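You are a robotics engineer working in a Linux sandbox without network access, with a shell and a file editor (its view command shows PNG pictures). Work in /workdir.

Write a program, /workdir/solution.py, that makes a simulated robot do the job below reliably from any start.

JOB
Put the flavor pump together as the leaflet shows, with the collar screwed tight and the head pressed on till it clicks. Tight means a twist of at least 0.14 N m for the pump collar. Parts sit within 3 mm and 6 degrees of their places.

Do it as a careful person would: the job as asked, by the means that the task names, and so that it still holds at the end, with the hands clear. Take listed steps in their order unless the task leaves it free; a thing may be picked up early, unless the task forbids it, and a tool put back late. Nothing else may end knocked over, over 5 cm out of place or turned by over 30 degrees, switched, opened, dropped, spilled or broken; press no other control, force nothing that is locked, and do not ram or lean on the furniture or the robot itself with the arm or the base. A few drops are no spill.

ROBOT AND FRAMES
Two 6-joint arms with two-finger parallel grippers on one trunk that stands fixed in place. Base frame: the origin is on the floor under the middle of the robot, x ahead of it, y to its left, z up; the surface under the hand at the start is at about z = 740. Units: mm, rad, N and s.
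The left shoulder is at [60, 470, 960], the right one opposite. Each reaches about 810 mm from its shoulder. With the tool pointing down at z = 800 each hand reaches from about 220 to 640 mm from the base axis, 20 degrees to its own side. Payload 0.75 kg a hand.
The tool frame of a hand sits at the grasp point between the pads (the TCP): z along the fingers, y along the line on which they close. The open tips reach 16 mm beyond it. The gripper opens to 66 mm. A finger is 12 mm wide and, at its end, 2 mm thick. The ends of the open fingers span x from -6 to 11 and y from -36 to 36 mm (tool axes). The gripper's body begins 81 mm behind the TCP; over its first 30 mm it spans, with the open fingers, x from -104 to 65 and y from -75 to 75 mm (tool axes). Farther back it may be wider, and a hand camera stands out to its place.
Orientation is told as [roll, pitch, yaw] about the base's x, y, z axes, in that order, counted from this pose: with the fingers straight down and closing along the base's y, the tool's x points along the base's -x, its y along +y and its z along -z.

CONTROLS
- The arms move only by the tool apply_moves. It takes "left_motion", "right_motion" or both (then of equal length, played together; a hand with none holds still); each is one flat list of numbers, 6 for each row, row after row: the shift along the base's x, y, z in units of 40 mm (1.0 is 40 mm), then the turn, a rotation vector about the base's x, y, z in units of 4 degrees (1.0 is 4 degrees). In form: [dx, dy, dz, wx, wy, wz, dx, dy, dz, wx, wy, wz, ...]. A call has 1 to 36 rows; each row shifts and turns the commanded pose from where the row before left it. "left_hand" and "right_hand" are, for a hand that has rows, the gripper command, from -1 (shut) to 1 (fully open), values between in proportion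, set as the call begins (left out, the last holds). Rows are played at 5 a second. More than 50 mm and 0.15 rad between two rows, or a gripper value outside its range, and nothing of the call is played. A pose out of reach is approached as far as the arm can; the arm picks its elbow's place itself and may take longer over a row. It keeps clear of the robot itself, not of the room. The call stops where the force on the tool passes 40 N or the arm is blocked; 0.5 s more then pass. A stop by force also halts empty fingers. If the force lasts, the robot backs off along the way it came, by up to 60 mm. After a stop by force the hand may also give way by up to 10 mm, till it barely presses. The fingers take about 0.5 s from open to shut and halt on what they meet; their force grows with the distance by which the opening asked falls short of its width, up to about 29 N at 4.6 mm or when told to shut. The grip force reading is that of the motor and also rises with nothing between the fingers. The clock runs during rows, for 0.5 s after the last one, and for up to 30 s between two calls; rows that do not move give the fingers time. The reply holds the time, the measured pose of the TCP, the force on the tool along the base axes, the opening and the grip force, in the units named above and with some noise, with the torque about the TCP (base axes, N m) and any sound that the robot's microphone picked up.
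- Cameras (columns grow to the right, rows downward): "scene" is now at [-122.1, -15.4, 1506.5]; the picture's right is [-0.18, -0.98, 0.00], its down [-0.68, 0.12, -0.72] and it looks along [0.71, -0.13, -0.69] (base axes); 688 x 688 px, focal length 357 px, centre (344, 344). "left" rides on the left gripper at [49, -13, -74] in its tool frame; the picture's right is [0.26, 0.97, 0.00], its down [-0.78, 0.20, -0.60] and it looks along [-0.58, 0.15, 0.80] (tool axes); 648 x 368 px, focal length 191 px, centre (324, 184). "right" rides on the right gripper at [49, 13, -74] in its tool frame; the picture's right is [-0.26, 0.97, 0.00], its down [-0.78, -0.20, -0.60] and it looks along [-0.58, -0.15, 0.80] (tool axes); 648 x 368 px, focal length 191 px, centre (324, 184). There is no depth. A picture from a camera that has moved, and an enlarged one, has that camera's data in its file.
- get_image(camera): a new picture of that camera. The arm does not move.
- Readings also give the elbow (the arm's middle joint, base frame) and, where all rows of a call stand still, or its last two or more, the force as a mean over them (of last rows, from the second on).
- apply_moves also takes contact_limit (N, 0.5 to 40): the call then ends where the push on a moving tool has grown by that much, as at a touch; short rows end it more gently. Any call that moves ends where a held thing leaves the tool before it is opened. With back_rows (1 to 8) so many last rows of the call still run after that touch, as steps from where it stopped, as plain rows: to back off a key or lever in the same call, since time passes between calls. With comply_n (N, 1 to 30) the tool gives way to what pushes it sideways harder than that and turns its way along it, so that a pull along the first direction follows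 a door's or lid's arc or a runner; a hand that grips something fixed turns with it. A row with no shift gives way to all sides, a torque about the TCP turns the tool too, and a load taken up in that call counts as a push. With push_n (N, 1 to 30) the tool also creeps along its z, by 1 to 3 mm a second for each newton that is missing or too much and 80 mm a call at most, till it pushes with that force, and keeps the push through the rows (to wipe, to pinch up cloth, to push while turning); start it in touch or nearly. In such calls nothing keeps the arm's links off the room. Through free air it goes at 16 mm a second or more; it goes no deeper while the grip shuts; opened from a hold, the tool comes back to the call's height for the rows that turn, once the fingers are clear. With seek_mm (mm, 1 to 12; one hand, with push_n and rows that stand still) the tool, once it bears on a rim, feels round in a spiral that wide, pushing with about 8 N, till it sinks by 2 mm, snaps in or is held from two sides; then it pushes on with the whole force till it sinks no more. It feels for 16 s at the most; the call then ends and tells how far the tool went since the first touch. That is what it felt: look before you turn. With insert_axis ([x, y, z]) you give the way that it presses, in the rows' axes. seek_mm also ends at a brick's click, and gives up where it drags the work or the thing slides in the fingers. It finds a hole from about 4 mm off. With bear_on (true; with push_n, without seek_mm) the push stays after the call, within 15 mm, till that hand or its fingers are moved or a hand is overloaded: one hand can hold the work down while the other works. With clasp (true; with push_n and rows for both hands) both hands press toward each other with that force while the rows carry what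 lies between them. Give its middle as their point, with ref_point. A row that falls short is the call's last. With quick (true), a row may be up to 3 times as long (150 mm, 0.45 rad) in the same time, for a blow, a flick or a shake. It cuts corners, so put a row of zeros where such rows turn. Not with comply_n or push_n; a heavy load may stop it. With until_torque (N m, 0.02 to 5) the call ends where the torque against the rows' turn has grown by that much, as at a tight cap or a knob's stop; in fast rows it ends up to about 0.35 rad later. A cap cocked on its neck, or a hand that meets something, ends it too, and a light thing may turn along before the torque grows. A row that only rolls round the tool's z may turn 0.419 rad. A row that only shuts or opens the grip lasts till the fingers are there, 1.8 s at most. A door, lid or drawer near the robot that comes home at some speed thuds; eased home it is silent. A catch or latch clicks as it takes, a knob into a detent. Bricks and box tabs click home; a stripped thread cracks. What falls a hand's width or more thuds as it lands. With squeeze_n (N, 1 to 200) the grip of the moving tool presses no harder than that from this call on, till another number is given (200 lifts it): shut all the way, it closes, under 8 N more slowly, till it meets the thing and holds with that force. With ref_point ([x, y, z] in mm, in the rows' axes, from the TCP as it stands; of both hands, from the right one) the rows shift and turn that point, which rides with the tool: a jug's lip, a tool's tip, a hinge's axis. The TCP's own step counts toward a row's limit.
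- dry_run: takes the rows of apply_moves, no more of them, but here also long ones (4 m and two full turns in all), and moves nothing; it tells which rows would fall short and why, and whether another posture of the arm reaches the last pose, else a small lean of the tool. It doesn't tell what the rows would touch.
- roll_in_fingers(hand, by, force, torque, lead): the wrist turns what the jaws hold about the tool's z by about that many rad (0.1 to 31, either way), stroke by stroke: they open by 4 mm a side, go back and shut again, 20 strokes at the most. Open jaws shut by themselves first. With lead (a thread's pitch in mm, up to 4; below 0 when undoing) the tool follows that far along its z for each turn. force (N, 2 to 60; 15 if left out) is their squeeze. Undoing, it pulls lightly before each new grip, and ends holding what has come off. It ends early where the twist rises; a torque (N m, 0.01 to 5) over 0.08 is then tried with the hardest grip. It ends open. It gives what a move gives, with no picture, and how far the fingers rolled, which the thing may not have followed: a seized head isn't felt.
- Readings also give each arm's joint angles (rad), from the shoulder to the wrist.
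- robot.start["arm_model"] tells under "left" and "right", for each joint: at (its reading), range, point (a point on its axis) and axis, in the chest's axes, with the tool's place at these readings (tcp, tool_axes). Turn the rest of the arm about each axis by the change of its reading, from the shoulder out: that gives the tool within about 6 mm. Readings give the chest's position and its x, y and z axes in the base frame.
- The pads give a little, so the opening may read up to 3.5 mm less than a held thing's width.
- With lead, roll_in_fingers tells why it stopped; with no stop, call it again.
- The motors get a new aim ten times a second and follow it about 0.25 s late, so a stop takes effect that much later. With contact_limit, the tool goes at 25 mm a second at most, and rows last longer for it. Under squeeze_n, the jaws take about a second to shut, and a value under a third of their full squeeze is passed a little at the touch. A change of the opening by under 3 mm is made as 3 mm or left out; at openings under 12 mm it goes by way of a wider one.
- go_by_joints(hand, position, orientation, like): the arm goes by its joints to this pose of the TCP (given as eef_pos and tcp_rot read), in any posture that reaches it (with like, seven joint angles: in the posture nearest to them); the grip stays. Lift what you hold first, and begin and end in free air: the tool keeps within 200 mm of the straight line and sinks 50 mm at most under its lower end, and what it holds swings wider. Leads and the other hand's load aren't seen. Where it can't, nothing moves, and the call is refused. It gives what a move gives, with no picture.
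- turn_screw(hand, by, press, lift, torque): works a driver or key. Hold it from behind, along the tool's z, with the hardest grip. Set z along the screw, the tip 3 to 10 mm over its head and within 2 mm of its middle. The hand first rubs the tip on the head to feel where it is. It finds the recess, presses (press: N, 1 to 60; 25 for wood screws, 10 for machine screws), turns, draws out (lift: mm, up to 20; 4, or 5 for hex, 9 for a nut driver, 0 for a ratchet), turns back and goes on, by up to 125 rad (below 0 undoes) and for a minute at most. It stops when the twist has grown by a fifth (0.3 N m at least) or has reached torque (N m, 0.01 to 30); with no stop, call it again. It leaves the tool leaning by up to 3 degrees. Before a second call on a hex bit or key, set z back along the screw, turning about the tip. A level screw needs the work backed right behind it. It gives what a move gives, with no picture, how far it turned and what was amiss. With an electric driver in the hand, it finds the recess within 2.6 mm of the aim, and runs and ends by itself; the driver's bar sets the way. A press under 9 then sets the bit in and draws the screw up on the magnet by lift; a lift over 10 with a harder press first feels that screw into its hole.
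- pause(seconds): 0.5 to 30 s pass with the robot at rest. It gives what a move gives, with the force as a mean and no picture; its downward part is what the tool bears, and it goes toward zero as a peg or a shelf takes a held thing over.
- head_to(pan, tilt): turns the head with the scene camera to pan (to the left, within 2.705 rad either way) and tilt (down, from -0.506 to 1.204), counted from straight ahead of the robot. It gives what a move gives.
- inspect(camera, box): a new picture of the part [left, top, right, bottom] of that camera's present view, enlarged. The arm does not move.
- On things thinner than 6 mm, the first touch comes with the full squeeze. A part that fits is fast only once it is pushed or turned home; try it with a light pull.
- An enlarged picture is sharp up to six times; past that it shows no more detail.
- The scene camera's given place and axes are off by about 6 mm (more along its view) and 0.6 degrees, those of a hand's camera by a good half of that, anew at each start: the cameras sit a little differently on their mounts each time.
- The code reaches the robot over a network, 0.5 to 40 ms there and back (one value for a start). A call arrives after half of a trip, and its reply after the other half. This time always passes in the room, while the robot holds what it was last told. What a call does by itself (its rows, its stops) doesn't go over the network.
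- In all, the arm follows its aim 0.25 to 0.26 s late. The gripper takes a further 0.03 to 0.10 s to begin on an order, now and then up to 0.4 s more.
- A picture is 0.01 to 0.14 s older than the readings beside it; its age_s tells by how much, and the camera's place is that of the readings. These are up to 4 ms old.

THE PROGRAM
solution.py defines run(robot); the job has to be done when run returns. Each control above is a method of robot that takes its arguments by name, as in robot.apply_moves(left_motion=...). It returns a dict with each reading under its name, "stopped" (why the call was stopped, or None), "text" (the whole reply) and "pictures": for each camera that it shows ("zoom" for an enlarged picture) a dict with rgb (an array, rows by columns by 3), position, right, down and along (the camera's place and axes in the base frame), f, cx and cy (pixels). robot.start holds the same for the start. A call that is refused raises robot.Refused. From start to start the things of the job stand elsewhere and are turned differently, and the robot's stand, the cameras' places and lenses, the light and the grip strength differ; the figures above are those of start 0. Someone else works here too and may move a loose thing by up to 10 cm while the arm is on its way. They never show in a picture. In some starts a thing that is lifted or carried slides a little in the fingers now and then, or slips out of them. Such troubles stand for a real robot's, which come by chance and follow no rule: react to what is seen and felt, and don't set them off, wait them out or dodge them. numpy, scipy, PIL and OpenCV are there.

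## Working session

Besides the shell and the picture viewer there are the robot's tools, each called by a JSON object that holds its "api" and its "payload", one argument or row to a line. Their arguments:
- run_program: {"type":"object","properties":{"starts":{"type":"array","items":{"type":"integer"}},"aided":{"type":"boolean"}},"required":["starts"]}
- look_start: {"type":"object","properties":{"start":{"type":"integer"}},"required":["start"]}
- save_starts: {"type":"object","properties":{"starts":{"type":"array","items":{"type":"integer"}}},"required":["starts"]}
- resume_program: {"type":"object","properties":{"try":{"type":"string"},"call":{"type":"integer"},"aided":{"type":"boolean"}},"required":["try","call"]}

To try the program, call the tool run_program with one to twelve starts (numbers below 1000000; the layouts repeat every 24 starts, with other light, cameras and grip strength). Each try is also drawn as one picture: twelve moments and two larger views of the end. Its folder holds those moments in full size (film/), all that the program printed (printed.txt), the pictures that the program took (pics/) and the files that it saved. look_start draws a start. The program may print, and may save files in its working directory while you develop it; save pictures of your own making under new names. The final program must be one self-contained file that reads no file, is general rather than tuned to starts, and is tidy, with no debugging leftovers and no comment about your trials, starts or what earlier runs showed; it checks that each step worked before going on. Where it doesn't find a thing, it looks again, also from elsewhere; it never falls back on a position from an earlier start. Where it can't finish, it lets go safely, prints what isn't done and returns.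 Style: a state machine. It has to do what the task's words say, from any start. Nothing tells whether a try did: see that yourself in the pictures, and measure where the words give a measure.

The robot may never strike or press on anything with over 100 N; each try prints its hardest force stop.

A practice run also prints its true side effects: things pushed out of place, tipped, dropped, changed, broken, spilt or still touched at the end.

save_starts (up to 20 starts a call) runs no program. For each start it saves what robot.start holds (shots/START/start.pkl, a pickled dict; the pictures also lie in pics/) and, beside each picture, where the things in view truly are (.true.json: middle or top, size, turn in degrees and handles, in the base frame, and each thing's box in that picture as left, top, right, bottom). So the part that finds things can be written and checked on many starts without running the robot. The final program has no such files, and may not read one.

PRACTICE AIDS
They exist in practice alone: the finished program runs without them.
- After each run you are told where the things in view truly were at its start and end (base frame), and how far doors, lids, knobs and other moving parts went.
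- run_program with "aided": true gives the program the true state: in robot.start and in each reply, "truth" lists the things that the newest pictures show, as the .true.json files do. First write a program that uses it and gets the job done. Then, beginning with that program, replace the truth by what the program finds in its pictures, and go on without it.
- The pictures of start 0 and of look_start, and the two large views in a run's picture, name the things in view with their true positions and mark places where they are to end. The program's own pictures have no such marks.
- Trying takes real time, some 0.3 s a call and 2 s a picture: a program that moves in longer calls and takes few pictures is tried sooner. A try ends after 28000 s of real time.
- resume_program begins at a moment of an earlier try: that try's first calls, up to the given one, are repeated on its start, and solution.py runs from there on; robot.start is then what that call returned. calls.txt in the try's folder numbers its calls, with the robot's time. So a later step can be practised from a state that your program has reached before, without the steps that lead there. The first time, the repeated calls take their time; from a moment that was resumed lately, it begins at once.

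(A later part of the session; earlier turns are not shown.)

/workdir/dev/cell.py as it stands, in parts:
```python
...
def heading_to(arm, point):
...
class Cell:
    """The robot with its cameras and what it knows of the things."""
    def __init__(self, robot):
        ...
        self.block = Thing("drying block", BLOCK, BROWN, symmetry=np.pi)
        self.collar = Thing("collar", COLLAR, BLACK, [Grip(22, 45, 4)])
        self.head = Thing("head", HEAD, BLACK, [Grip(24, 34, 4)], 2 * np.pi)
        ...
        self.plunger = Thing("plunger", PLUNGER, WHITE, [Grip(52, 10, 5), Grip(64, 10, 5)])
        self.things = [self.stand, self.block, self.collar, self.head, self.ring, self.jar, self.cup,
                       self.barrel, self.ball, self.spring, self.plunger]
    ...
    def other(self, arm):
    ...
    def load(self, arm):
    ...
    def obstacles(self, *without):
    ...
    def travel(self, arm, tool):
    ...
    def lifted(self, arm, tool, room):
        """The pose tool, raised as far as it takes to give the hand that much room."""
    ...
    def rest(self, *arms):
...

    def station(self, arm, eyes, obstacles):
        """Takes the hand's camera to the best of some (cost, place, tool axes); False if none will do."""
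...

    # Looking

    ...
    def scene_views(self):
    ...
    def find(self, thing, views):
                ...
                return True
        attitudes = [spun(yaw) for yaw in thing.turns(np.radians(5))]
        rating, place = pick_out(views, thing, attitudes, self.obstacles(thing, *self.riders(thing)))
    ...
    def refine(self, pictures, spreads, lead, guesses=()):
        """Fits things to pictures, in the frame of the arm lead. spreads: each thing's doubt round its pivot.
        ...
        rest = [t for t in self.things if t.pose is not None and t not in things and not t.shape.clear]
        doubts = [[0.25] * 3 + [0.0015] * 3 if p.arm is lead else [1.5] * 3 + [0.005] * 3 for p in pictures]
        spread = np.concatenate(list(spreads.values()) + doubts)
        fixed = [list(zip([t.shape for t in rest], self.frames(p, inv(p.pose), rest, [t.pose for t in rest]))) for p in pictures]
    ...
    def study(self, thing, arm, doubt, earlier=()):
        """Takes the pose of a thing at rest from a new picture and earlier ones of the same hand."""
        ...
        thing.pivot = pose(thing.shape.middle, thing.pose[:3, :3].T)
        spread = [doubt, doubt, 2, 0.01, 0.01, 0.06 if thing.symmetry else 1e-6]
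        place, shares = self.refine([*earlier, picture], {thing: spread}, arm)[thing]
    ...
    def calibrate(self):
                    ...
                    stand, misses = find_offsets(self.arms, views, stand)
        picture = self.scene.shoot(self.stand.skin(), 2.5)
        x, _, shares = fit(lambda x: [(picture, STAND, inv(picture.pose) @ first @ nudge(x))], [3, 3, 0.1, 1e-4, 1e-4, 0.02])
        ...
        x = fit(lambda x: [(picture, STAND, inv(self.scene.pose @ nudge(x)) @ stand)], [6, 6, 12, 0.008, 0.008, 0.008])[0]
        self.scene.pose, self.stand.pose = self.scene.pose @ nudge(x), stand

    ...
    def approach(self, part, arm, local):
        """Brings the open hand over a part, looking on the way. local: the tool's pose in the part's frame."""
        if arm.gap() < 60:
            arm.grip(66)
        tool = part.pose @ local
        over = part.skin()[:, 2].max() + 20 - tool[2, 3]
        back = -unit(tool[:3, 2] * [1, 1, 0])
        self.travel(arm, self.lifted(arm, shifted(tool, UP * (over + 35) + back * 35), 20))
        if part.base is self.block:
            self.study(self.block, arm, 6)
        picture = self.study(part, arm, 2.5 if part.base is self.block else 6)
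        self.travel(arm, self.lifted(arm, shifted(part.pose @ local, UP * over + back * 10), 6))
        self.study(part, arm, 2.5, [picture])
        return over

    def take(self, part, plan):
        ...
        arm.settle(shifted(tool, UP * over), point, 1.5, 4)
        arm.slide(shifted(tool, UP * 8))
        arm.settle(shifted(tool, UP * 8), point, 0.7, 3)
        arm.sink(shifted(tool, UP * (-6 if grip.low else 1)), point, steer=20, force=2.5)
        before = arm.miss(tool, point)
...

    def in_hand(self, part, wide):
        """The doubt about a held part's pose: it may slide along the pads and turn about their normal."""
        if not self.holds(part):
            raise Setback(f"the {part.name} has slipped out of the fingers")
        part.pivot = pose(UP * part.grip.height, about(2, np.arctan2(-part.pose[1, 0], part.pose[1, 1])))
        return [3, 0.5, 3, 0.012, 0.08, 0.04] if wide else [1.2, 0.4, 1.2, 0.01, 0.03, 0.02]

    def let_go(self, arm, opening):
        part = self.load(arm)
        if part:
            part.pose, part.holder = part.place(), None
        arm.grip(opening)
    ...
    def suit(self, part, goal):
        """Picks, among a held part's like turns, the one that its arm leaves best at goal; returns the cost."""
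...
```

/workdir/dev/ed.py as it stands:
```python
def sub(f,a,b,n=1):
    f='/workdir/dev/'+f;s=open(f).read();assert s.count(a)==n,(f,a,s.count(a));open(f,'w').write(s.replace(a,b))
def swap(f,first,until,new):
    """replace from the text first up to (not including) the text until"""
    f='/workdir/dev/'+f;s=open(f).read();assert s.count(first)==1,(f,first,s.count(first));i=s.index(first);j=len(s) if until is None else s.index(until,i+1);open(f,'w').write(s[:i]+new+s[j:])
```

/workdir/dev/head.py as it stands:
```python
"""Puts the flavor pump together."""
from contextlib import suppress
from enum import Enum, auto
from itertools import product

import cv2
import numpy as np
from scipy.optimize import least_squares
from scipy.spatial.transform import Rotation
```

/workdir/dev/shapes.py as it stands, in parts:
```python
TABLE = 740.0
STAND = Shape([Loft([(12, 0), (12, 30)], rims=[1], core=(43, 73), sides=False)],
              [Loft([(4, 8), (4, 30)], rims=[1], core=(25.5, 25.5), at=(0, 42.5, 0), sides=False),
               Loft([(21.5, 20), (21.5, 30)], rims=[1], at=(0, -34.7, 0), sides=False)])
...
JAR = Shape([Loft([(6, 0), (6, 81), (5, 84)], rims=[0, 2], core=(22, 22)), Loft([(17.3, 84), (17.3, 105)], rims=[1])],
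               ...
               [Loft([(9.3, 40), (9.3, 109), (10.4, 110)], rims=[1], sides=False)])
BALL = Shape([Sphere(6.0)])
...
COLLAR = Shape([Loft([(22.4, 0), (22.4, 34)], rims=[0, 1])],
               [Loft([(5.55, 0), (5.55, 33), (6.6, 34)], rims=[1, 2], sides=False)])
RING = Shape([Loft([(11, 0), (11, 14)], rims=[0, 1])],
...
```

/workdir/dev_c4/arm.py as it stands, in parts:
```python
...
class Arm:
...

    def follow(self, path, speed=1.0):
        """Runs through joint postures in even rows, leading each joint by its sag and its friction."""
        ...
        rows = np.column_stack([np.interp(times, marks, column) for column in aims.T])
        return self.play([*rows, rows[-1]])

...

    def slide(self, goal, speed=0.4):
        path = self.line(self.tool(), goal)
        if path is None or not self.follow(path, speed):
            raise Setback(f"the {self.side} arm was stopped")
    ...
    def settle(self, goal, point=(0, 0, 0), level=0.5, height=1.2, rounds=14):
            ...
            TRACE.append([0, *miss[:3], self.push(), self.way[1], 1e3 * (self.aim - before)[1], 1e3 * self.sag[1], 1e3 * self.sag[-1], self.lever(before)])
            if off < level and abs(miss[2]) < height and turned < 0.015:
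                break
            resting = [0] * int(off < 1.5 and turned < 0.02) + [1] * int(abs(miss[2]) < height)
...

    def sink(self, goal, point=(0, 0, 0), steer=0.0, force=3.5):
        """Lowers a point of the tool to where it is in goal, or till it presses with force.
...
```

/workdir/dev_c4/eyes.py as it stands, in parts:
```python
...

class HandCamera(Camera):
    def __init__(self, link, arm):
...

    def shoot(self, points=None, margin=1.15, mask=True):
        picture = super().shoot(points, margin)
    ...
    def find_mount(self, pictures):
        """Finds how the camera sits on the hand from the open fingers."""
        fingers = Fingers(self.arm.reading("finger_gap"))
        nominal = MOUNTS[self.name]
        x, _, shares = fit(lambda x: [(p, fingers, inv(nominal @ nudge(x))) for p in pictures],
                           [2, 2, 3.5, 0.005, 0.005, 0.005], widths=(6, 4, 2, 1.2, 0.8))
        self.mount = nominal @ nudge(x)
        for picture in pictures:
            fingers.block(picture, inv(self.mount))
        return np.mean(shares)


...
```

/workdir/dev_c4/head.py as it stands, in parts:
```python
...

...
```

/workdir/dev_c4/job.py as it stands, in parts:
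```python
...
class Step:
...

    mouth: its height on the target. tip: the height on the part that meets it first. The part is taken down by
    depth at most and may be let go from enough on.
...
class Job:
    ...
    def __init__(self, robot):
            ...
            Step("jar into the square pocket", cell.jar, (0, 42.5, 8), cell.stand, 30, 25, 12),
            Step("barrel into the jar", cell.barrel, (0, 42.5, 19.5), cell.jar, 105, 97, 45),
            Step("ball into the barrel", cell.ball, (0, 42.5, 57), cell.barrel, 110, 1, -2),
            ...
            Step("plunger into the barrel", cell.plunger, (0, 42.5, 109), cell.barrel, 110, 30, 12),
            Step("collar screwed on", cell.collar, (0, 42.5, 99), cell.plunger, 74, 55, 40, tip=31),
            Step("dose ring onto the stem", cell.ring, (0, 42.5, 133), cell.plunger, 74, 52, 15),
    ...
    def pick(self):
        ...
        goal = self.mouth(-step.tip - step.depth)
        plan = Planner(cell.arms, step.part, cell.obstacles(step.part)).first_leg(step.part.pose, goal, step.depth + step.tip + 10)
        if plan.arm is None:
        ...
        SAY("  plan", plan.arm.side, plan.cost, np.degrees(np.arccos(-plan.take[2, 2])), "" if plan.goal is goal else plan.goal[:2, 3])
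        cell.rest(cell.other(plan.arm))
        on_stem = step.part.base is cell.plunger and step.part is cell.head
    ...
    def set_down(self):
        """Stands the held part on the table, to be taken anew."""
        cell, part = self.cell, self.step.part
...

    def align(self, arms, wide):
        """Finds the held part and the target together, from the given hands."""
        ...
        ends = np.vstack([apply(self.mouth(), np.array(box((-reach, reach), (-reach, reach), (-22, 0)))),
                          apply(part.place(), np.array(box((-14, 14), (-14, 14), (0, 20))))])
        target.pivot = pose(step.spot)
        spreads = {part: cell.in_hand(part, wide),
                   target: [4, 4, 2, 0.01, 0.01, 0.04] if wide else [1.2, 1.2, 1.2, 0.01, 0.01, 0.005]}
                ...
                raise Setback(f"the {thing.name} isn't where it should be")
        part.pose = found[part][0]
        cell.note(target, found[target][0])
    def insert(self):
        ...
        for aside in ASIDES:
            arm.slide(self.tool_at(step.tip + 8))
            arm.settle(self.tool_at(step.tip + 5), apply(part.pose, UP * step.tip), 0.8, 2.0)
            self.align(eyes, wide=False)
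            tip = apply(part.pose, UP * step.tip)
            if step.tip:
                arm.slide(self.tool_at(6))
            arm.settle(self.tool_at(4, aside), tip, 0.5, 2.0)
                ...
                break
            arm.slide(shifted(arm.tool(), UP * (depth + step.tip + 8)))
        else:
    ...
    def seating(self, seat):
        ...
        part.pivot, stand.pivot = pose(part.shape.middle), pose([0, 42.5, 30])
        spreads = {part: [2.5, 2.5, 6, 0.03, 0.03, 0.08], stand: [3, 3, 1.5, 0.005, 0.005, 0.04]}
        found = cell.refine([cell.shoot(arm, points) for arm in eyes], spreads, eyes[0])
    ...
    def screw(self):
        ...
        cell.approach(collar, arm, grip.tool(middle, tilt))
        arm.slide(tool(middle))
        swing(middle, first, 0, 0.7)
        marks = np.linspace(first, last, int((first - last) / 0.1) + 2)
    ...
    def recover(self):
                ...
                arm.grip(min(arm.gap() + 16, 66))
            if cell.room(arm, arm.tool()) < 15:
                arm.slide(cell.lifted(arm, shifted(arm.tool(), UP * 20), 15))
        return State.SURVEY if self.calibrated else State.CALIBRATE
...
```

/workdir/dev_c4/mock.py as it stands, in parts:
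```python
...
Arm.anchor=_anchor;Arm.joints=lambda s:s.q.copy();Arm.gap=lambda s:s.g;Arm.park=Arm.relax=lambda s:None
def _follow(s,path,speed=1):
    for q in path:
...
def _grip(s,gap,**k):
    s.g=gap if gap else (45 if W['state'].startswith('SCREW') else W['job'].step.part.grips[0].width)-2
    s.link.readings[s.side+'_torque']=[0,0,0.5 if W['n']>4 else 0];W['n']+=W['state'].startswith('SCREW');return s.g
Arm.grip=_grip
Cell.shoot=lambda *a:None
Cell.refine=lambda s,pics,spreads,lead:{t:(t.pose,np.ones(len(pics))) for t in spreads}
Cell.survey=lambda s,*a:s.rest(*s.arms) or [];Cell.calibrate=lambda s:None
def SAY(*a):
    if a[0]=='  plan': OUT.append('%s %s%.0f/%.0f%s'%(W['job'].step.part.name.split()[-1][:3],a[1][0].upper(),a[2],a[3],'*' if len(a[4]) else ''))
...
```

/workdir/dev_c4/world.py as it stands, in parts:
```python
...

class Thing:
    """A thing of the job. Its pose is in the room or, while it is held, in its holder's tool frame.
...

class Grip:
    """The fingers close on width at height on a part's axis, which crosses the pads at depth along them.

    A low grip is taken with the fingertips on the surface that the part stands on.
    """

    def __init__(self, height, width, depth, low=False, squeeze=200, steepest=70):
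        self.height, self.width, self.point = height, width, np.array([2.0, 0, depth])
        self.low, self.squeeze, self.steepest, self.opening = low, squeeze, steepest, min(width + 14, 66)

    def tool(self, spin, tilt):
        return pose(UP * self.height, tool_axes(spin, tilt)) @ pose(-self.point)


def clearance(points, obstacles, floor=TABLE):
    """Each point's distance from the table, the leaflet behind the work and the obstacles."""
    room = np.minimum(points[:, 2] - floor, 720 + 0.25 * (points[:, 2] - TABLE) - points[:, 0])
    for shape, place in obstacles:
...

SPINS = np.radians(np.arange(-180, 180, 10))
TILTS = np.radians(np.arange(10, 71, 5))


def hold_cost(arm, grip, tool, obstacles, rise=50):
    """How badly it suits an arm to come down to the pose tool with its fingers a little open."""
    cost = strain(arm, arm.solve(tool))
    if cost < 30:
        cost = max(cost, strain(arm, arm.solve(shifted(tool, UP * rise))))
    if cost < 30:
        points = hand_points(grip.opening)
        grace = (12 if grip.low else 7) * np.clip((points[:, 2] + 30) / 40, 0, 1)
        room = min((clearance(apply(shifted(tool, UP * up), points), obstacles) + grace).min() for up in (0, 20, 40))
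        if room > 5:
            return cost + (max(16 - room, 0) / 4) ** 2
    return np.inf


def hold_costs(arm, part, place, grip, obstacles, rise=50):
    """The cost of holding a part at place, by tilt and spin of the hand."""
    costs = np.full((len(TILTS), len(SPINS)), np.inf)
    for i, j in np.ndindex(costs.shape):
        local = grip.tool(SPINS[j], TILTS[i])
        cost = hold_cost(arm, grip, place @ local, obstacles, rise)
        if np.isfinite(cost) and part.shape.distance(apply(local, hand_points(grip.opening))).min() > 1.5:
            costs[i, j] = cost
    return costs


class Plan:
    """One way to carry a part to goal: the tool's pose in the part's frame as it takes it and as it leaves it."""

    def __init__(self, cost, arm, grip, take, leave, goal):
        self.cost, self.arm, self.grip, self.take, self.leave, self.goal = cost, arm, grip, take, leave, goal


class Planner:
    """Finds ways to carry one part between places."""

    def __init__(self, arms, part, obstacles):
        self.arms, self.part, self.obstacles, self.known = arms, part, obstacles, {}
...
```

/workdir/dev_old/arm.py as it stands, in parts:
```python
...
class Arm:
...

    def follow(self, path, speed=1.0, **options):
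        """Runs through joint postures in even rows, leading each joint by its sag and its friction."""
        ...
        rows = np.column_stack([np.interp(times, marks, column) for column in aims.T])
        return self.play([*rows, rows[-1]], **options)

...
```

```bash
cd /workdir/dev; python3 - <<'E'
exec(open('ed.py').read())
# ---- eyes
swap('eyes.py','''        fingers = Fingers(self.arm.reading("finger_gap"))
        nominal''','''        self.mount = nominal @''','''        fingers, nominal = Fingers(self.arm.reading("finger_gap")), MOUNTS[self.name]
        results = [fit(lambda x: [(p, fingers, inv(nominal @ nudge(x))) for p in pictures], [2.3, 2.3, 4.5, 0.005, 0.005, 0.005],
                       np.pad(start, (0, 3)), (4, 2, 1.2, 0.8)) for start in product((-4, 0, 4), (-4, 0, 4), (-10, -3, 3, 10))]
        x, _, shares = max(results, key=lambda result: result[2].mean())
        if not shares.mean() > 0.55:
            raise Setback(f"the {self.name} fingers don't show in their camera")
''')
sub('eyes.py','''        return np.mean(shares)
''','')
sub('eyes.py','''class HandCamera(Camera):''','''class HandCamera(Camera):''')
sub('eyes.py','''    def shoot(self, points=None, margin=1.15, mask=True):''','''    def takes_in(self, tool, point):
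        """Whether a point of the room lies well within the view from the pose tool."""
        pixel = self.whole.pixels(apply(inv(tool @ self.mount), point))
        return (np.abs(pixel / self.whole.size - 0.5) < 0.4).all()

    def shoot(self, points=None, margin=1.15, mask=True):''')
# ---- arm
sub('arm.py','''            if off < level and abs(miss[2]) < height and turned < 0.015:
''','''            if self.push() > 7:
                raise Setback(f"the {self.side} hand has met something")
            if off < level and abs(miss[2]) < height and turned < 0.015:
''')
sub('arm.py','def follow(self, path, speed=1.0):','def follow(self, path, speed=1.0, **options):')
sub('arm.py','return self.play([*rows, rows[-1]])','return self.play([*rows, rows[-1]], **options)')
sub('arm.py','''    def slide(self, goal, speed=0.4):
        path = self.line(self.tool(), goal)
        if path is None or not self.follow(path, speed):''','''    def slide(self, goal, **options):
        path = self.line(self.tool(), goal)
        if path is None or not self.follow(path, 0.4, **options):''')
sub('arm.py','steer=0.0, force=3.5)','steer=0.0, force=4.2)')
# ---- world
swap('world.py','class Thing:','class Grip:','''def at_rest(shape, axes):
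    """The pose in which a shape that is turned like axes touches the ground, with its middle over the origin."""
    return pose([*-(axes @ shape.middle)[:2], -(shape.skin @ axes[2]).min()], axes)


def stands(place):
    return place[2, 2] > 0.9


class Thing:
    """A thing of the job. Its pose is in the room or, while it is held, in its holder's tool frame.

    symmetry: the turn after which it is the same again, 0 if it is round. likeness: the least share of its
    outline that shows in a picture. falls: the turns about x and then y, in degrees, in which it comes to rest
    when it falls over. base: the thing that it sits on, None for the table.
    """

    def __init__(self, name, shape, tint, grips=(), symmetry=0.0, likeness=0.5, falls=()):
        self.name, self.shape, self.tint, self.grips = name, shape, tint, grips
        self.symmetry, self.likeness = symmetry, likeness
        self.falls = [at_rest(shape, Rotation.from_euler("xy", fall, degrees=True).as_matrix()) for fall in falls]
        self.pose = self.base = self.holder = self.grip = None
        self.pivot = np.eye(4)

    def place(self):
        return self.pose if self.holder is None else self.holder.tool() @ self.pose

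    def skin(self):
        return apply(self.place(), self.shape.skin)

    def period(self, place):
        """The turn about the plumb line after which it is the same again, at a pose."""
        return self.symmetry if abs(place[2, 2]) > 0.9 else 2 * np.pi

    def attitudes(self, rests, step):
        """The poses rests, each in all its turns about the plumb line."""
        return [spun(yaw) @ rest for rest in rests for yaw in np.arange(0, self.period(rest) + 1e-6, step)[:-1 if self.period(rest) else 1]]


''')
sub('world.py','[:-1 if self.period(rest) else 1]]',']')
sub('world.py','np.arange(0, self.period(rest) + 1e-6, step)','np.arange(0, max(self.period(rest) - 1e-6, 1e-6), step)')
swap('world.py','class Grip:','def clearance(','''class Grip:
    """The fingers close on width at height on a part's axis, which crosses the pads at depth along them.

    A low grip is taken with the fingertips on the surface that the part rests on. steepest: the hand's greatest
    lean there, in degrees. use: whether the grip serves a part that stands, one that has fallen over, or both.
    """

    def __init__(self, height, width, depth, low=False, squeeze=200, steepest=70, use=("standing", "fallen")):
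        self.height, self.width, self.point = height, width, np.array([2.0, 0, depth])
        self.low, self.squeeze, self.steepest, self.use = low, squeeze, steepest, use
        self.opening = min(width + 14, 66)

    def tool(self, spin, tilt):
        return pose(UP * self.height, tool_axes(spin, tilt)) @ pose(-self.point)


''')
swap('world.py','SPINS = np.radians',None,'''SPINS = np.radians(np.arange(-180, 180, 10))
TILTS = np.radians(np.arange(-175, 181, 5))
FORWARD = (TILTS > np.radians(7)) & (TILTS < np.radians(72))
SIGHT_LINE = np.linspace(RIGHT_MOUNT[:3, 3] * [1, 0, 1], [12, 0, -12], 9)


def lean_of(tool):
    return np.degrees(np.arccos(np.clip(-tool[2, 2], -1, 1)))


def hold_cost(arm, grip, tool, obstacles, rise=50):
    """How badly it suits an arm to come down to the pose tool with its fingers a little open."""
    cost = strain(arm, arm.solve(tool)) if lean_of(tool) < 80 else np.inf
    if cost < 30:
        cost = max(cost, strain(arm, arm.solve(shifted(tool, UP * rise))))
    if cost < 30:
        points = hand_points(grip.opening)
        grace = (12 if grip.low else 7) * np.clip((points[:, 2] + 30) / 40, 0, 1)
        room = min((clearance(apply(shifted(tool, UP * up), points), obstacles) + grace).min() for up in (0, 20, 40))
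        if room > 5:
            sight = min(clearance(apply(shifted(tool, UP * up), SIGHT_LINE), obstacles, floor=0).min() for up in (0, 20))
            return cost + (max(16 - room, 0) / 4) ** 2 + (np.clip(12 - sight, 0, 12) / 4) ** 2
    return np.inf


def hold_costs(arm, part, place, grip, obstacles, tilts, steepest, rise):
    """The cost of holding a part at place, by tilt and spin of the hand in the part's frame."""
    costs = np.full((len(TILTS), len(SPINS)), np.inf)
    for i, j in product(np.flatnonzero(tilts), range(len(SPINS))):
        local = grip.tool(SPINS[j], TILTS[i])
        tool = place @ local
        if lean_of(tool) < steepest + 1 and abs(tool[2, 1]) < 0.15:
            cost = hold_cost(arm, grip, tool, obstacles, rise)
            if np.isfinite(cost) and part.shape.distance(apply(local, hand_points(grip.opening))).min() > 1.5:
                costs[i, j] = cost + 1.6 * (lean_of(tool) / steepest) ** 2
    return costs


def free_spots(part, obstacles, fallen):
    """Poses on the table, near both arms, in which a part can be stood or, if fallen is set, also laid."""
    standing = part.attitudes([np.eye(4)] * (part.shape is not BARREL), np.pi / 2)
    lying = part.attitudes(part.falls[:1] * fallen, np.pi / 6)
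    spots = [shifted(attitude, [x, y, TABLE]) for attitude, x, y in
             [*product(standing, (340, 400, 460), range(-180, 181, 60)), *product(lying, (330, 400), range(-240, 241, 120))]]
    return [spot for spot in spots if clearance(apply(spot, part.shape.skin), obstacles, floor=0).min() > 20]


class Plan:
    """One way to carry a part to goal: the tool's pose in the part's frame as it takes it and as it leaves it."""

    def __init__(self, cost, arm, grip, take, leave, goal):
        self.cost, self.arm, self.grip, self.take, self.leave, self.goal = cost, arm, grip, take, leave, goal


class Planner:
    """Finds a way to carry a part to a goal, by way of spots on the table where one grip won't do.

    A hold is an arm, a grip, a tilt and a spin. Holds that are the same to the part are of one kind.
    """

    def __init__(self, arms, part, obstacles):
        self.arms, self.part, self.obstacles = arms, part, obstacles
        self.fallen = not stands(part.pose)
        arm, grip, tilt, spin = np.indices((len(arms), len(part.grips), len(TILTS), len(SPINS)))
        keys = arm, grip, tilt * (part.shape is not BALL), spin % max(round(part.symmetry / (SPINS[1] - SPINS[0])), 1)
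        self.kinds = np.ravel_multi_index(keys, [key.max() + 1 for key in keys])

    def holds(self, place, rise=50, last=False):
        """The cost of each hold at place. The last place, and all places of a part that stands, take a forward tilt."""
        tilts = FORWARD | (self.fallen and not last)
        costs = np.full(self.kinds.shape, np.inf)
        for (a, arm), (g, grip) in product(enumerate(self.arms), enumerate(self.part.grips)):
            if ("fallen" if self.fallen else "standing") in grip.use or stands(place) and self.fallen:
                steepest = 70 if last else grip.steepest
                costs[a, g] = g / 2 + hold_costs(arm, self.part, place, grip, self.obstacles, tilts, steepest, rise)
        return costs

    def by_kind(self, costs):
        least = np.full(self.kinds.max() + 1, np.inf)
        np.minimum.at(least, self.kinds, costs)
        return least

    def leg(self, takes, leaves, goal):
        total = self.by_kind(takes) + self.by_kind(leaves)
        take, leave = (np.unravel_index(np.where(self.kinds == total.argmin(), costs, np.inf).argmin(), costs.shape)
                       for costs in (takes, leaves))
        grip = self.part.grips[take[1]]
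        return Plan(total.min(), self.arms[take[0]], grip, *(grip.tool(SPINS[h[3]], TILTS[h[2]]) for h in (take, leave)), goal)

    def first_leg(self, goal, rise):
        """The way straight to goal or, where that is awkward, to a spot from which it goes on more easily."""
        takes, leaves = self.holds(self.part.pose), self.holds(goal, rise, last=True)
        best = self.leg(takes, leaves, goal)
        spots = free_spots(self.part, self.obstacles, self.fallen) if best.cost > 14 else []
        if spots:
            holds = [self.holds(spot) for spot in spots]
            kinds = np.array([self.by_kind(costs) for costs in holds])
            legs = np.array([(kinds + row).min(1) for row in kinds])
            onward = (kinds + self.by_kind(leaves)).min(1)
            for _ in range(2):
                onward = np.minimum(onward, np.maximum(legs, onward).min(1) + RELAY)
            totals = np.maximum((kinds + self.by_kind(takes)).min(1), onward) + RELAY + 0.01 * onward
            if totals.min() < best.cost:
                best = self.leg(takes, holds[totals.argmin()], spots[totals.argmin()])
        if not np.isfinite(best.cost):
            raise Setback(f"no hand can take the {self.part.name} to its place")
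        return best


def plan_swing(arms, part, grip, obstacles):
    """The arm, the tilt and the range of spins with which a part is best turned where it sits."""
    options = []
    for arm in arms:
        costs = hold_costs(arm, part, part.pose, grip, obstacles, FORWARD, 70, 10)
        for t, first, count in product(np.flatnonzero(FORWARD), range(len(SPINS)), (3, 4, 5, 6)):
            worst = costs[t].take(range(first, first + count + 1), mode="wrap").max()
            options.append((worst + TILTS[t] + 20 / count, arm, TILTS[t], SPINS[first] + np.radians([10 * count, 0])))
    cost, *swing = min(options, key=lambda option: option[0])
    SAY("  swing", swing[0].side, cost, np.degrees(swing[1]), np.degrees(swing[2]))
    if not np.isfinite(cost):
        raise Setback(f"no hand can turn the {part.name}")
    return swing
''')
sub('world.py','SIGHT_LINE = ','RELAY = 5\nSIGHT_LINE = ')
# ---- cell
swap('cell.py','        self.collar = Thing(','        self.things = [','''        standing, fallen = ["standing"], ["fallen"]
        self.collar = Thing("collar", COLLAR, BLACK, [Grip(22, 45, 4), Grip(17, 45, 9, use=fallen)], falls=[(0, 90), (0, 180)])
        self.head = Thing("head", HEAD, BLACK, [Grip(24, 34, 4)], 2 * np.pi)
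        self.ring = Thing("dose ring", RING, RED, [Grip(8, 22, 12, low=True)], falls=[(0, 90)])
        self.jar = Thing("jar", JAR, CLEAR, [Grip(99, 36, 8, use=standing), Grip(55, 56, 4, use=fallen)], np.pi / 2, 0.3, [(0, 90)])
        self.cup = Thing("cup", CUP, STEEL, [Grip(40, 46, 4, squeeze=10), Grip(26, 43.5, 6, squeeze=10, use=fallen)],
                         likeness=0.47, falls=[(0, 85.5), (0, 180)])
        self.barrel = Thing("barrel", BARREL, WHITE, [Grip(105.5, 25, 11)], likeness=0.35, falls=[(0, 85)])
        self.ball = Thing("ball", BALL, STEEL, [Grip(6, 12, 14.5, low=True, steepest=30)], likeness=0.3)
        self.spring = Thing("spring", SPRING, STEEL, [Grip(30, 17.6, 6, use=standing), Grip(28, 17.6, 12, low=True, use=fallen)],
                            likeness=0.2, falls=[(0, 90)])
        self.plunger = Thing("plunger", PLUNGER, WHITE, [Grip(52, 10, 5, use=standing), Grip(64, 10, 5, use=standing),
                                                         Grip(50, 10, 13.5, low=True, use=fallen)], falls=[(0, 93.8)])
''')
swap('cell.py','    def station(','    # Looking','''    def station(self, arm, options, obstacles):
        """Takes an empty hand to the best of some (cost, tool pose) and opens it; False if none will do."""
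        rated, points = [(np.inf, None)], hand_points(66)
        for cost, tool in options:
            room = clearance(apply(tool, points), self.obstacles() + obstacles).min()
            cost += 0.3 * strain(arm, arm.solve(tool)) + (max(40 - room, 0) / 8) ** 2
            rated.append((cost if room > 18 else np.inf, tool))
        cost, tool = min(rated, key=lambda option: option[0])
        if np.isfinite(cost) and np.abs(between(arm.tool(), tool) / np.repeat([25, 0.15], 3)).max() > 1:
            self.travel(arm, tool)
        if np.isfinite(cost) and arm.gap() < 60:
            arm.grip(66)
        return np.isfinite(cost)

    def eye_at(self, arm, eye, axes):
        return pose(eye - axes @ self.cameras[arm].mount[:3, 3], axes)

    def watch(self, arm, target, busy):
        """Sets a hand up to look at the point target from the side, across the other hand's pose busy."""
        options = []
        for swing, distance in product(np.radians([0, -15, 15, -30, 30, -45, 45]), (190, 220, 250, 290)):
            heading = heading_to(arm, target) + swing
            across = np.cos(heading - np.arctan2(busy[1, 2], busy[0, 2]))
            eye = target - distance * (about(2, heading) @ about(1, 0.52))[:, 0]
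            options.append((distance / 60 + 6 * across ** 2, self.eye_at(arm, eye, tool_axes(heading, 0.6))))
        return self.station(arm, options, [(HAND, shifted(busy, UP * up)) for up in (0, 60)])

    def peer(self, arm, target):
        """Sets a hand's camera straight over the point target, to look down past the fingers."""
        camera, options = self.cameras[arm], []
        fingers = np.vstack(Fingers(66).spread(FINGER_POINTS)) - camera.mount[:3, 3]
        for swing, tilt, roll, height in product((-0.4, 0, 0.4), np.arange(0.4, 1.2, 0.15), np.arange(-3, 3.1, 0.25), (135, 160)):
            axes = tool_axes(heading_to(arm, target) + swing, tilt) @ about(2, roll)
            tool = self.eye_at(arm, target + UP * height, axes)
            if np.hypot(*(fingers @ axes.T)[:, :2].T).min() > 12 and camera.takes_in(tool, target):
                options.append((tilt, tool))
        return self.station(arm, options, [(HAND, self.other(arm).tool())])

    def overlook(self, arm, tool, target):
        """Takes a hand to near the pose tool, drawn back or leaning less till the point target is well in view."""
        camera, options = self.cameras[arm], []
        back = -unit((tool @ camera.mount)[:3, 2] * [1, 1, 0])
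        for away, up, nod in product((0, 35, 70, 105), (25, 50, 80), (0, 0.15, 0.3, 0.45)):
            drawn = shifted(tool, back * away + UP * up) @ pose(np.zeros(3), about(1, nod))
            if camera.takes_in(drawn, target):
                options.append((abs(away - 30) / 30 + up / 30 + nod / 0.15, drawn))
        return self.station(arm, options, [(HAND, self.other(arm).tool())])

''')
sub('cell.py','attitudes = [spun(yaw) for yaw in thing.turns(np.radians(5))]','attitudes = thing.attitudes([np.eye(4)], np.radians(5))')
sub('cell.py','0.06 if thing.symmetry else 1e-6]','0.06 if thing.period(thing.pose) else 1e-6]')
sub('cell.py','''        doubts = [[0.25] * 3 + [0.0015] * 3 if p.arm is lead else [1.5] * 3 + [0.005] * 3 for p in pictures]
''','''        moved = [np.linalg.norm((p.tools[lead] - pictures[-1].tools[lead])[:3, 3]) if p.arm is lead else 200 for p in pictures]
        doubts = [np.repeat([0.25 + distance / 160, 0.0015 + distance / 6e4], 3) for distance in moved]
''')
swap('cell.py','''        picture = self.scene.shoot(self.stand.skin(), 2.5)''','''        self.scene.pose, self.stand.pose =''','''        scene = self.scene_views()
        rating, seen = confirm(scene, self.stand, first)
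        SAY("  calibrated", len(views), misses if views else None, stand[:2, 3] - first[:2, 3], rating)
        if len(views) < 7 or misses.max() > 3.5 or rating < 1:
            raise Setback("the views of the stand don't agree")
        self.scene.pose = stand @ inv(seen) @ self.scene.pose
        pictures = [view.picture for view in scene]
        x = fit(lambda x: [(p, STAND, inv(self.scene.pose @ nudge(x)) @ stand) for p in pictures], [6, 6, 12, 0.008, 0.008, 0.008])[0]
''')
swap('cell.py','''        if arm.gap() < 60:
            arm.grip(66)
        tool = part.pose @ local''','''        return over''','''        tool = part.pose @ local
        over = part.skin()[:, 2].max() + 20 - tool[2, 3]
        if not self.overlook(arm, shifted(tool, UP * over), np.append(apply(part.pose, part.shape.middle)[:2], part.skin()[:, 2].min())):
            raise Setback(f"the {arm.side} hand can't look at the {part.name}")
        if part.base is self.block:
            self.study(self.block, arm, 6)
        picture = self.study(part, arm, 1.5 if part.base is self.block else 6)
        self.travel(arm, self.lifted(arm, shifted(part.pose @ local, UP * over - unit(tool[:3, 2] * [1, 1, 0]) * 10), 6))
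        self.study(part, arm, 2, [picture])
''')
sub('cell.py','''        arm.slide(shifted(tool, UP * 8))
''','''        arm.slide(shifted(tool, UP * 8), contact_limit=12)
''')
sub('cell.py','steer=20, force=2.5)','steer=20, force=3.5)')
swap('cell.py','    def in_hand(','    def let_go(','''    def in_hand(self, part, wide):
        """The doubt about a held part's pose, and poses to try: it may slide along the pads and turn about their normal."""
        if not self.holds(part):
            raise Setback(f"the {part.name} has slipped out of the fingers")
        part.pivot = pose(UP * part.grip.height, about(2, np.arctan2(-part.pose[1, 0], part.pose[1, 1])))
        if not wide or part is self.ball:
            return [1.5, 0.4, 1.5, 0.01, 0.04, 0.025], []
        guesses = [(0, 0, -7, 0, 0, 0), (0, 0, -14, 0, 0, 0)] + [(0, 0, z, 0, b, 0) for z in (0, -9) for b in (-0.15, 0.15)]
        return [4, 0.5, 6, 0.012, 0.12, 0.05], guesses + [(0, 0, 0, 0, 0, c) for c in (-0.07, 0.07) if part.symmetry]

''')
# ---- job
swap('job.py','''    mouth: its height on the target.''','\n\nHOVER','''    mouth: its height on the target. tip: the height on the part that meets it first, and sight: how far above the
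    mouth that is for the last look. The part is taken down by depth at most and may be let go from enough on.
    """

    def __init__(self, words, part, seat, target, mouth, depth, enough, tip=0.0, sight=5.0):
        self.words, self.part, self.seat, self.target = words, part, np.array(seat), target
        self.spot = np.append(self.seat[:2] * (target.shape is STAND), mouth)
        self.depth, self.enough, self.tip, self.sight = depth, enough, tip, sight
''')
sub('job.py','cell.jar, 105, 97, 45)','cell.jar, 105, 63, 11, tip=34)')
sub('job.py','55, 40, tip=31)','55, 40, tip=31, sight=36)')
swap('job.py','''        plan = Planner(cell.arms''','''        cell.rest(cell.other(plan.arm))''','''        plan = Planner(cell.arms, step.part, cell.obstacles(step.part)).first_leg(goal, step.depth + step.tip + 10)
        SAY("  plan", plan.arm.side, plan.cost, lean_of(step.part.pose @ plan.take), "" if plan.goal is goal else plan.goal[:3, 2:].T.ravel())
''')
swap('job.py','''        """Stands the held part on the table''','''    def align(''','''        """Puts the held part on the table, to be taken anew."""
        cell, part = self.cell, self.step.part
        arm, spots = part.holder, free_spots(part, cell.obstacles(), True) if self.spot is None else [self.spot]
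        self.spot = None
        spot = min(spots, key=lambda s: cell.suit(part, s) + 10 * (not stands(s)), default=None)
        if spot is None or not np.isfinite(cell.suit(part, spot)):
            raise Setback(f"there is no place to put the {part.name} down")
        cell.travel(arm, cell.lifted(arm, shifted(spot, UP * 30) @ inv(part.pose), 12))
        doubt, guesses = cell.in_hand(part, wide=True)
        place, shares = cell.refine([cell.shoot(arm, part.skin(), 1.5)], {part: doubt}, arm, guesses)[part]
        if shares[0] > part.likeness:
            part.pose = place
        middle = apply(part.pose, part.shape.middle)
        arm.slide(shifted(spot, UP * 15) @ inv(part.pose), contact_limit=12)
        arm.settle(shifted(spot, UP * 10) @ inv(part.pose), middle, 2, 3)
        arm.sink(shifted(spot, UP * -10) @ inv(part.pose), middle, force=3.5)
        cell.let_go(arm, part.grip.opening)
        part.pose = shifted(spot, (part.pose - spot)[:3, 3] * [1, 1, 0])
        return State.SURVEY

''')
swap('job.py','''        spreads = {part: cell.in_hand(part, wide),''','''        part.pose = found[part][0]''','''        doubt, guesses = cell.in_hand(part, wide)
        spreads = {part: doubt, target: [4, 4, 3, 0.01, 0.01, 0.04] if wide else [1.8, 1.8, 1.5, 0.01, 0.01, 0.005]}
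        found = cell.refine([cell.shoot(arm, ends, 1.1) for arm in arms], spreads, part.holder, guesses)
        for thing, (_, shares) in found.items():
            if thing is not cell.ball and not np.nan_to_num(shares).max() > thing.likeness:
                raise Setback(f"the {thing.name} isn't where it should be")
''')
sub('job.py','''np.array(box((-14, 14), (-14, 14), (0, 20))))])''','''np.array(box((-14, 14), (-14, 14), (0, 20 + step.tip * (part is cell.barrel)))))])''')
sub('job.py','''            arm.slide(self.tool_at(step.tip + 8))
            arm.settle(self.tool_at(step.tip + 5), apply''','''            arm.slide(self.tool_at(step.sight + 3), contact_limit=12)
            arm.settle(self.tool_at(step.sight), apply''')
sub('job.py','''            if step.tip:
                arm.slide(self.tool_at(6))''','''            if step.sight > 10:
                arm.slide(self.tool_at(6), contact_limit=12)''')
sub('job.py','UP * (depth + step.tip + 8)))','UP * (depth + step.sight + 3)))')
sub('job.py','[2.5, 2.5, 6, 0.03, 0.03, 0.08]','[2.5, 2.5, 6, 0.03, 0.03, 0.08 if part is cell.head else 0.015]')
sub('job.py','''            if cell.room(arm, arm.tool()) < 15:
                arm.slide(cell.lifted(arm, shifted(arm.tool(), UP * 20), 15))''','''            if cell.room(arm, arm.tool()) < 30:
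                arm.slide(cell.lifted(arm, shifted(arm.tool(), UP * 30), 15))''')
sub('job.py','''        arm.slide(tool(middle))
''','''        arm.slide(tool(middle), contact_limit=12)
''')
sub('mock.py','def _follow(s,path,speed=1):','def _follow(s,path,speed=1,**k):')
sub('mock.py','Cell.refine=lambda s,pics,spreads,lead:','Cell.refine=lambda s,pics,spreads,lead,g=():')
sub('mock.py',"W['job'].step.part.grips[0].width)-2","W['width'])-2")
sub('mock.py',"Arm.grip=_grip\n","Arm.grip=_grip\n_take=Cell.take\ndef _tk(c,part,plan): W['width']=plan.grip.width;return _take(c,part,plan)\nCell.take=_tk\n")
sub('shapes.py','''               [Loft([(5.55, 0), (5.55, 33), (6.6, 34)], rims=[1, 2], sides=False)])''','''               [Loft([(5.55, 0), (5.55, 33), (6.6, 34)], rims=[1, 2], sides=False), Loft([(19, 0), (19, 31)], rims=[0], sides=False)])''')
E
(python3 mock.py 0 1 2 3 4 5 6 & python3 mock.py 7 8 9 10 11 12 13; wait) 2>&1 | cut -c1-330; python3 -c "
import pickle;print(pickle.load(open('/workdir/shots/0/start.pkl','rb'))['arm_model']['right']['range'])"
```

```text
0 jar L6/50 | bar R8/55 | bal R7/25 | spr R6/50 | plu R6/50 | col L10/50 | sw L10/50/40 | rin L9/45 | cup L2/30 | hea R8/50 q2 0.70 INSERT collar q4 0.31 SCREW collar 7s
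1 jar L8/50 | bar R4/40 | bal R5/30 | spr R3/35 | plu R2/35 | col L0/15* | col R5/40 | sw R5/35/60 | rin R4/35 | cup L2/35 | hea R4/40 q2 0.93 INSERT jar q4 0.36 INSERT jar 15s
2 jar L13/55 | bar R5/40 | bal R4/15 | spr R3/40 | plu R2/40 | col L0/20* | col R6/40 | sw R6/40/50 | rin R4/40 | cup R2/30 | hea R4/40 q2 0.83 INSERT jar q4 0.28 INSERT jar 13s
3 jar L13/60 | bar R5/40 | bal R3/10 | spr R3/40 | plu R2/40 | col L0/20* | col R5/40 | sw R6/40/60 | rin R4/40 | cup L3/35 | hea R4/45 q2 0.90 INSERT jar q4 0.30 INSERT jar 15s
4 jar L3/40 | bar R6/45 | bal R4/10 | spr R5/45 | plu R4/45 | col L7/45 | sw L7/45/50 | rin R5/45 | cup L3/40 | hea R6/50 q2 0.81 INSERT barrel q4 0.36 SCREW collar 9s
5 jar L8/50 | bar R5/45 | bal R3/10 | spr R4/40 | plu R3/40 | col L0/15* | col R6/45 | sw R7/40/50 | rin R5/40 | cup L7/45 | hea R5/45 q2 0.90 INSERT cup q4 0.40 INSERT jar 16s
6 jar L7/50 | bar R4/40 | bal R3/10 | spr R3/40 | plu R2/35 | col L13/50 | sw R6/40/60 | rin R4/40 | cup R1/25 | hea R4/40 q2 0.68 INSERT collar q4 0.35 CHECK cup 8s
7 jar L5/50 | bar R5/40 | bal R4/20 | spr R3/40 | plu R2/40 | col L10/50 | sw R6/40/60 | rin R4/40 | cup R2/30 | hea R4/40 q2 0.74 INSERT collar q4 0.38 INSERT collar 9s
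8 jar L7/50 | bar R5/40 | bal R5/20 | spr R4/40 | plu R3/40 | col L12/50 | sw R6/40/60 | rin R5/40 | cup L2/30 | hea R5/45 q2 0.70 INSERT collar q4 0.38 INSERT collar 8s
9 jar R5/45 | bar R7/55 | bal R5/10 | spr R6/45 | plu R5/50 | col L2/30* | col R10/50 | sw R10/50/60 | rin R7/45 | cup R1/30 | hea R12/50 q2 0.65 INSERT head q4 0.28 SCREW collar 13s
10 ?drying block | jar L7/55 | bar R5/35 | bal R5/25 | spr R3/35 | plu R2/35 | col L9/50 | sw R5/35/60 | rin R3/35 | cup L2/30 | hea R4/35 q2 0.82 INSERT collar q4 0.35 INSERT cup 11s
11 jar L13/60 | bar R8/50 | bal R7/25 | spr R6/50 | plu R6/50 | col L3/35* | col R10/50 | sw R10/50/50 | rin R9/45 | cup L9/50 | hea R8/50 q2 0.77 INSERT barrel q4 0.30 SCREW collar 14s
12 jar L9/55 | bar R4/35 | bal R4/25 | spr R2/35 | plu R1/35 | col L0/15* | col R5/35 | sw R5/35/60 | rin R3/30 | cup L4/40 | hea R3/35 q2 0.92 INSERT jar q4 0.37 INSERT jar 15s
13 jar L7/50 | bar R4/40 | bal R3/10 | spr R3/35 | plu R2/35 | col L0/10* | col R5/40 | sw R6/40/60 | rin R4/35 | cup L2/35 | hea R3/40 q2 0.91 CALIBRATE jar q4 0.36 INSERT cup 14s
[[-3.05433, 3.05433], [-1.81514, 1.22173], [0.0, 0.0], [0.03491, 3.10669], [-3.05433, 3.05433], [-1.8326, 2.19911], [-3.05433, 3.05433]]
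```

```bash
cd /workdir/dev; cat > xdrop.py <<'E'
MOUTHS={'jar':30,'barrel':113,'ball':129.5,'spring':129.5,'plunger':129.5,'collar':183,'dose ring':183,'cup':30,'head':183}
def _mouth(self,up=0.0): return upright(self.cell.stand.pose)@pose([*self.step.seat[:2],MOUTHS[self.step.part.name]+up])
def drop(job,f):
    c=job.cell;part=job.step.part;arm=part.holder
    if job.spot is None: c.suit(part,job.mouth(-job.step.tip-job.step.depth));tool=job.tool_at(job.step.tip+HOVER)
    else: tool=shifted(job.spot,UP*30)@inv(part.pose)
    path=route(arm,arm.solve(tool),c.bulk(arm),c.obstacles());k=int(f*len(path))
    if k: arm.follow(path[:k])
    SAY('  drop',part.name,f,apply(part.place(),part.shape.middle),part.skin()[:,2].min()-TABLE)
    arm.grip(min(arm.gap()+12,66));part.pose=part.holder=None;job.spot=None
    arm.slide(shifted(arm.tool(),UP*40));c.link('pause',seconds=3)
def run(robot):
    try:
        pickle.dump(dict(robot.start),open('start.pkl','wb'));Job.mouth=_mouth;job=Job(robot);c=job.cell;rng=np.random.default_rng(int(abs(robot.start['left_eef_pos'][0])*10))
        ENTER(job,State.CALIBRATE);job.calibrate();job.survey();steps=list(job.steps)
        for s in steps:
            job.steps=[s];ENTER(job,State.PICK)
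            try:
                if s.part.base is c.block: c.find(c.block,c.scene_views())
                job.pick();drop(job,rng.uniform(0,.5))
            except Setback as e:
                SAY('setback',e);job.recover()
            c.scene_views();tell(s.part)
        job.steps=steps;TAG[0]='close'
        for s in steps:
            u=TRUTH.get(NAMES[s.part.name])
            if not u or u['centre'][2]<700: continue
            m=np.array(u['centre']);arm=c.arms[int(m[1]<0)];c.rest(c.other(arm))
            for sw in (-.5,.5):
                h=heading_to(arm,m)+sw
                opts=[(d/60+t,c.eye_at(arm,m-d*(about(2,h)@about(1,.9))[:,0],tool_axes(h,t))) for d in (190,220,260) for t in (.2,.35,.5)]
                try:
                    if c.station(arm,opts,[]): keep('close',c.shoot(arm,m+np.array(box((-1,1),(-1,1),(-.6,.6)))*max(s.part.shape.radius,20),1.0),name=s.part.name,truth=dict(TRUTH))
                except Setback as e: SAY('setback',e)
        c.rest(*c.arms);c.hand_views();c.scene_views()
        for s in steps: s.part.pose=s.part.base=None
        ENTER(job,State.SURVEY)
    except Exception: SAY(traceback.format_exc());_print(traceback.format_exc()[-300:])
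    finally: dump()
E
python3 build.py xdev xdrop; python3 -m py_compile ../solution.py
```

```text
(no output)
```

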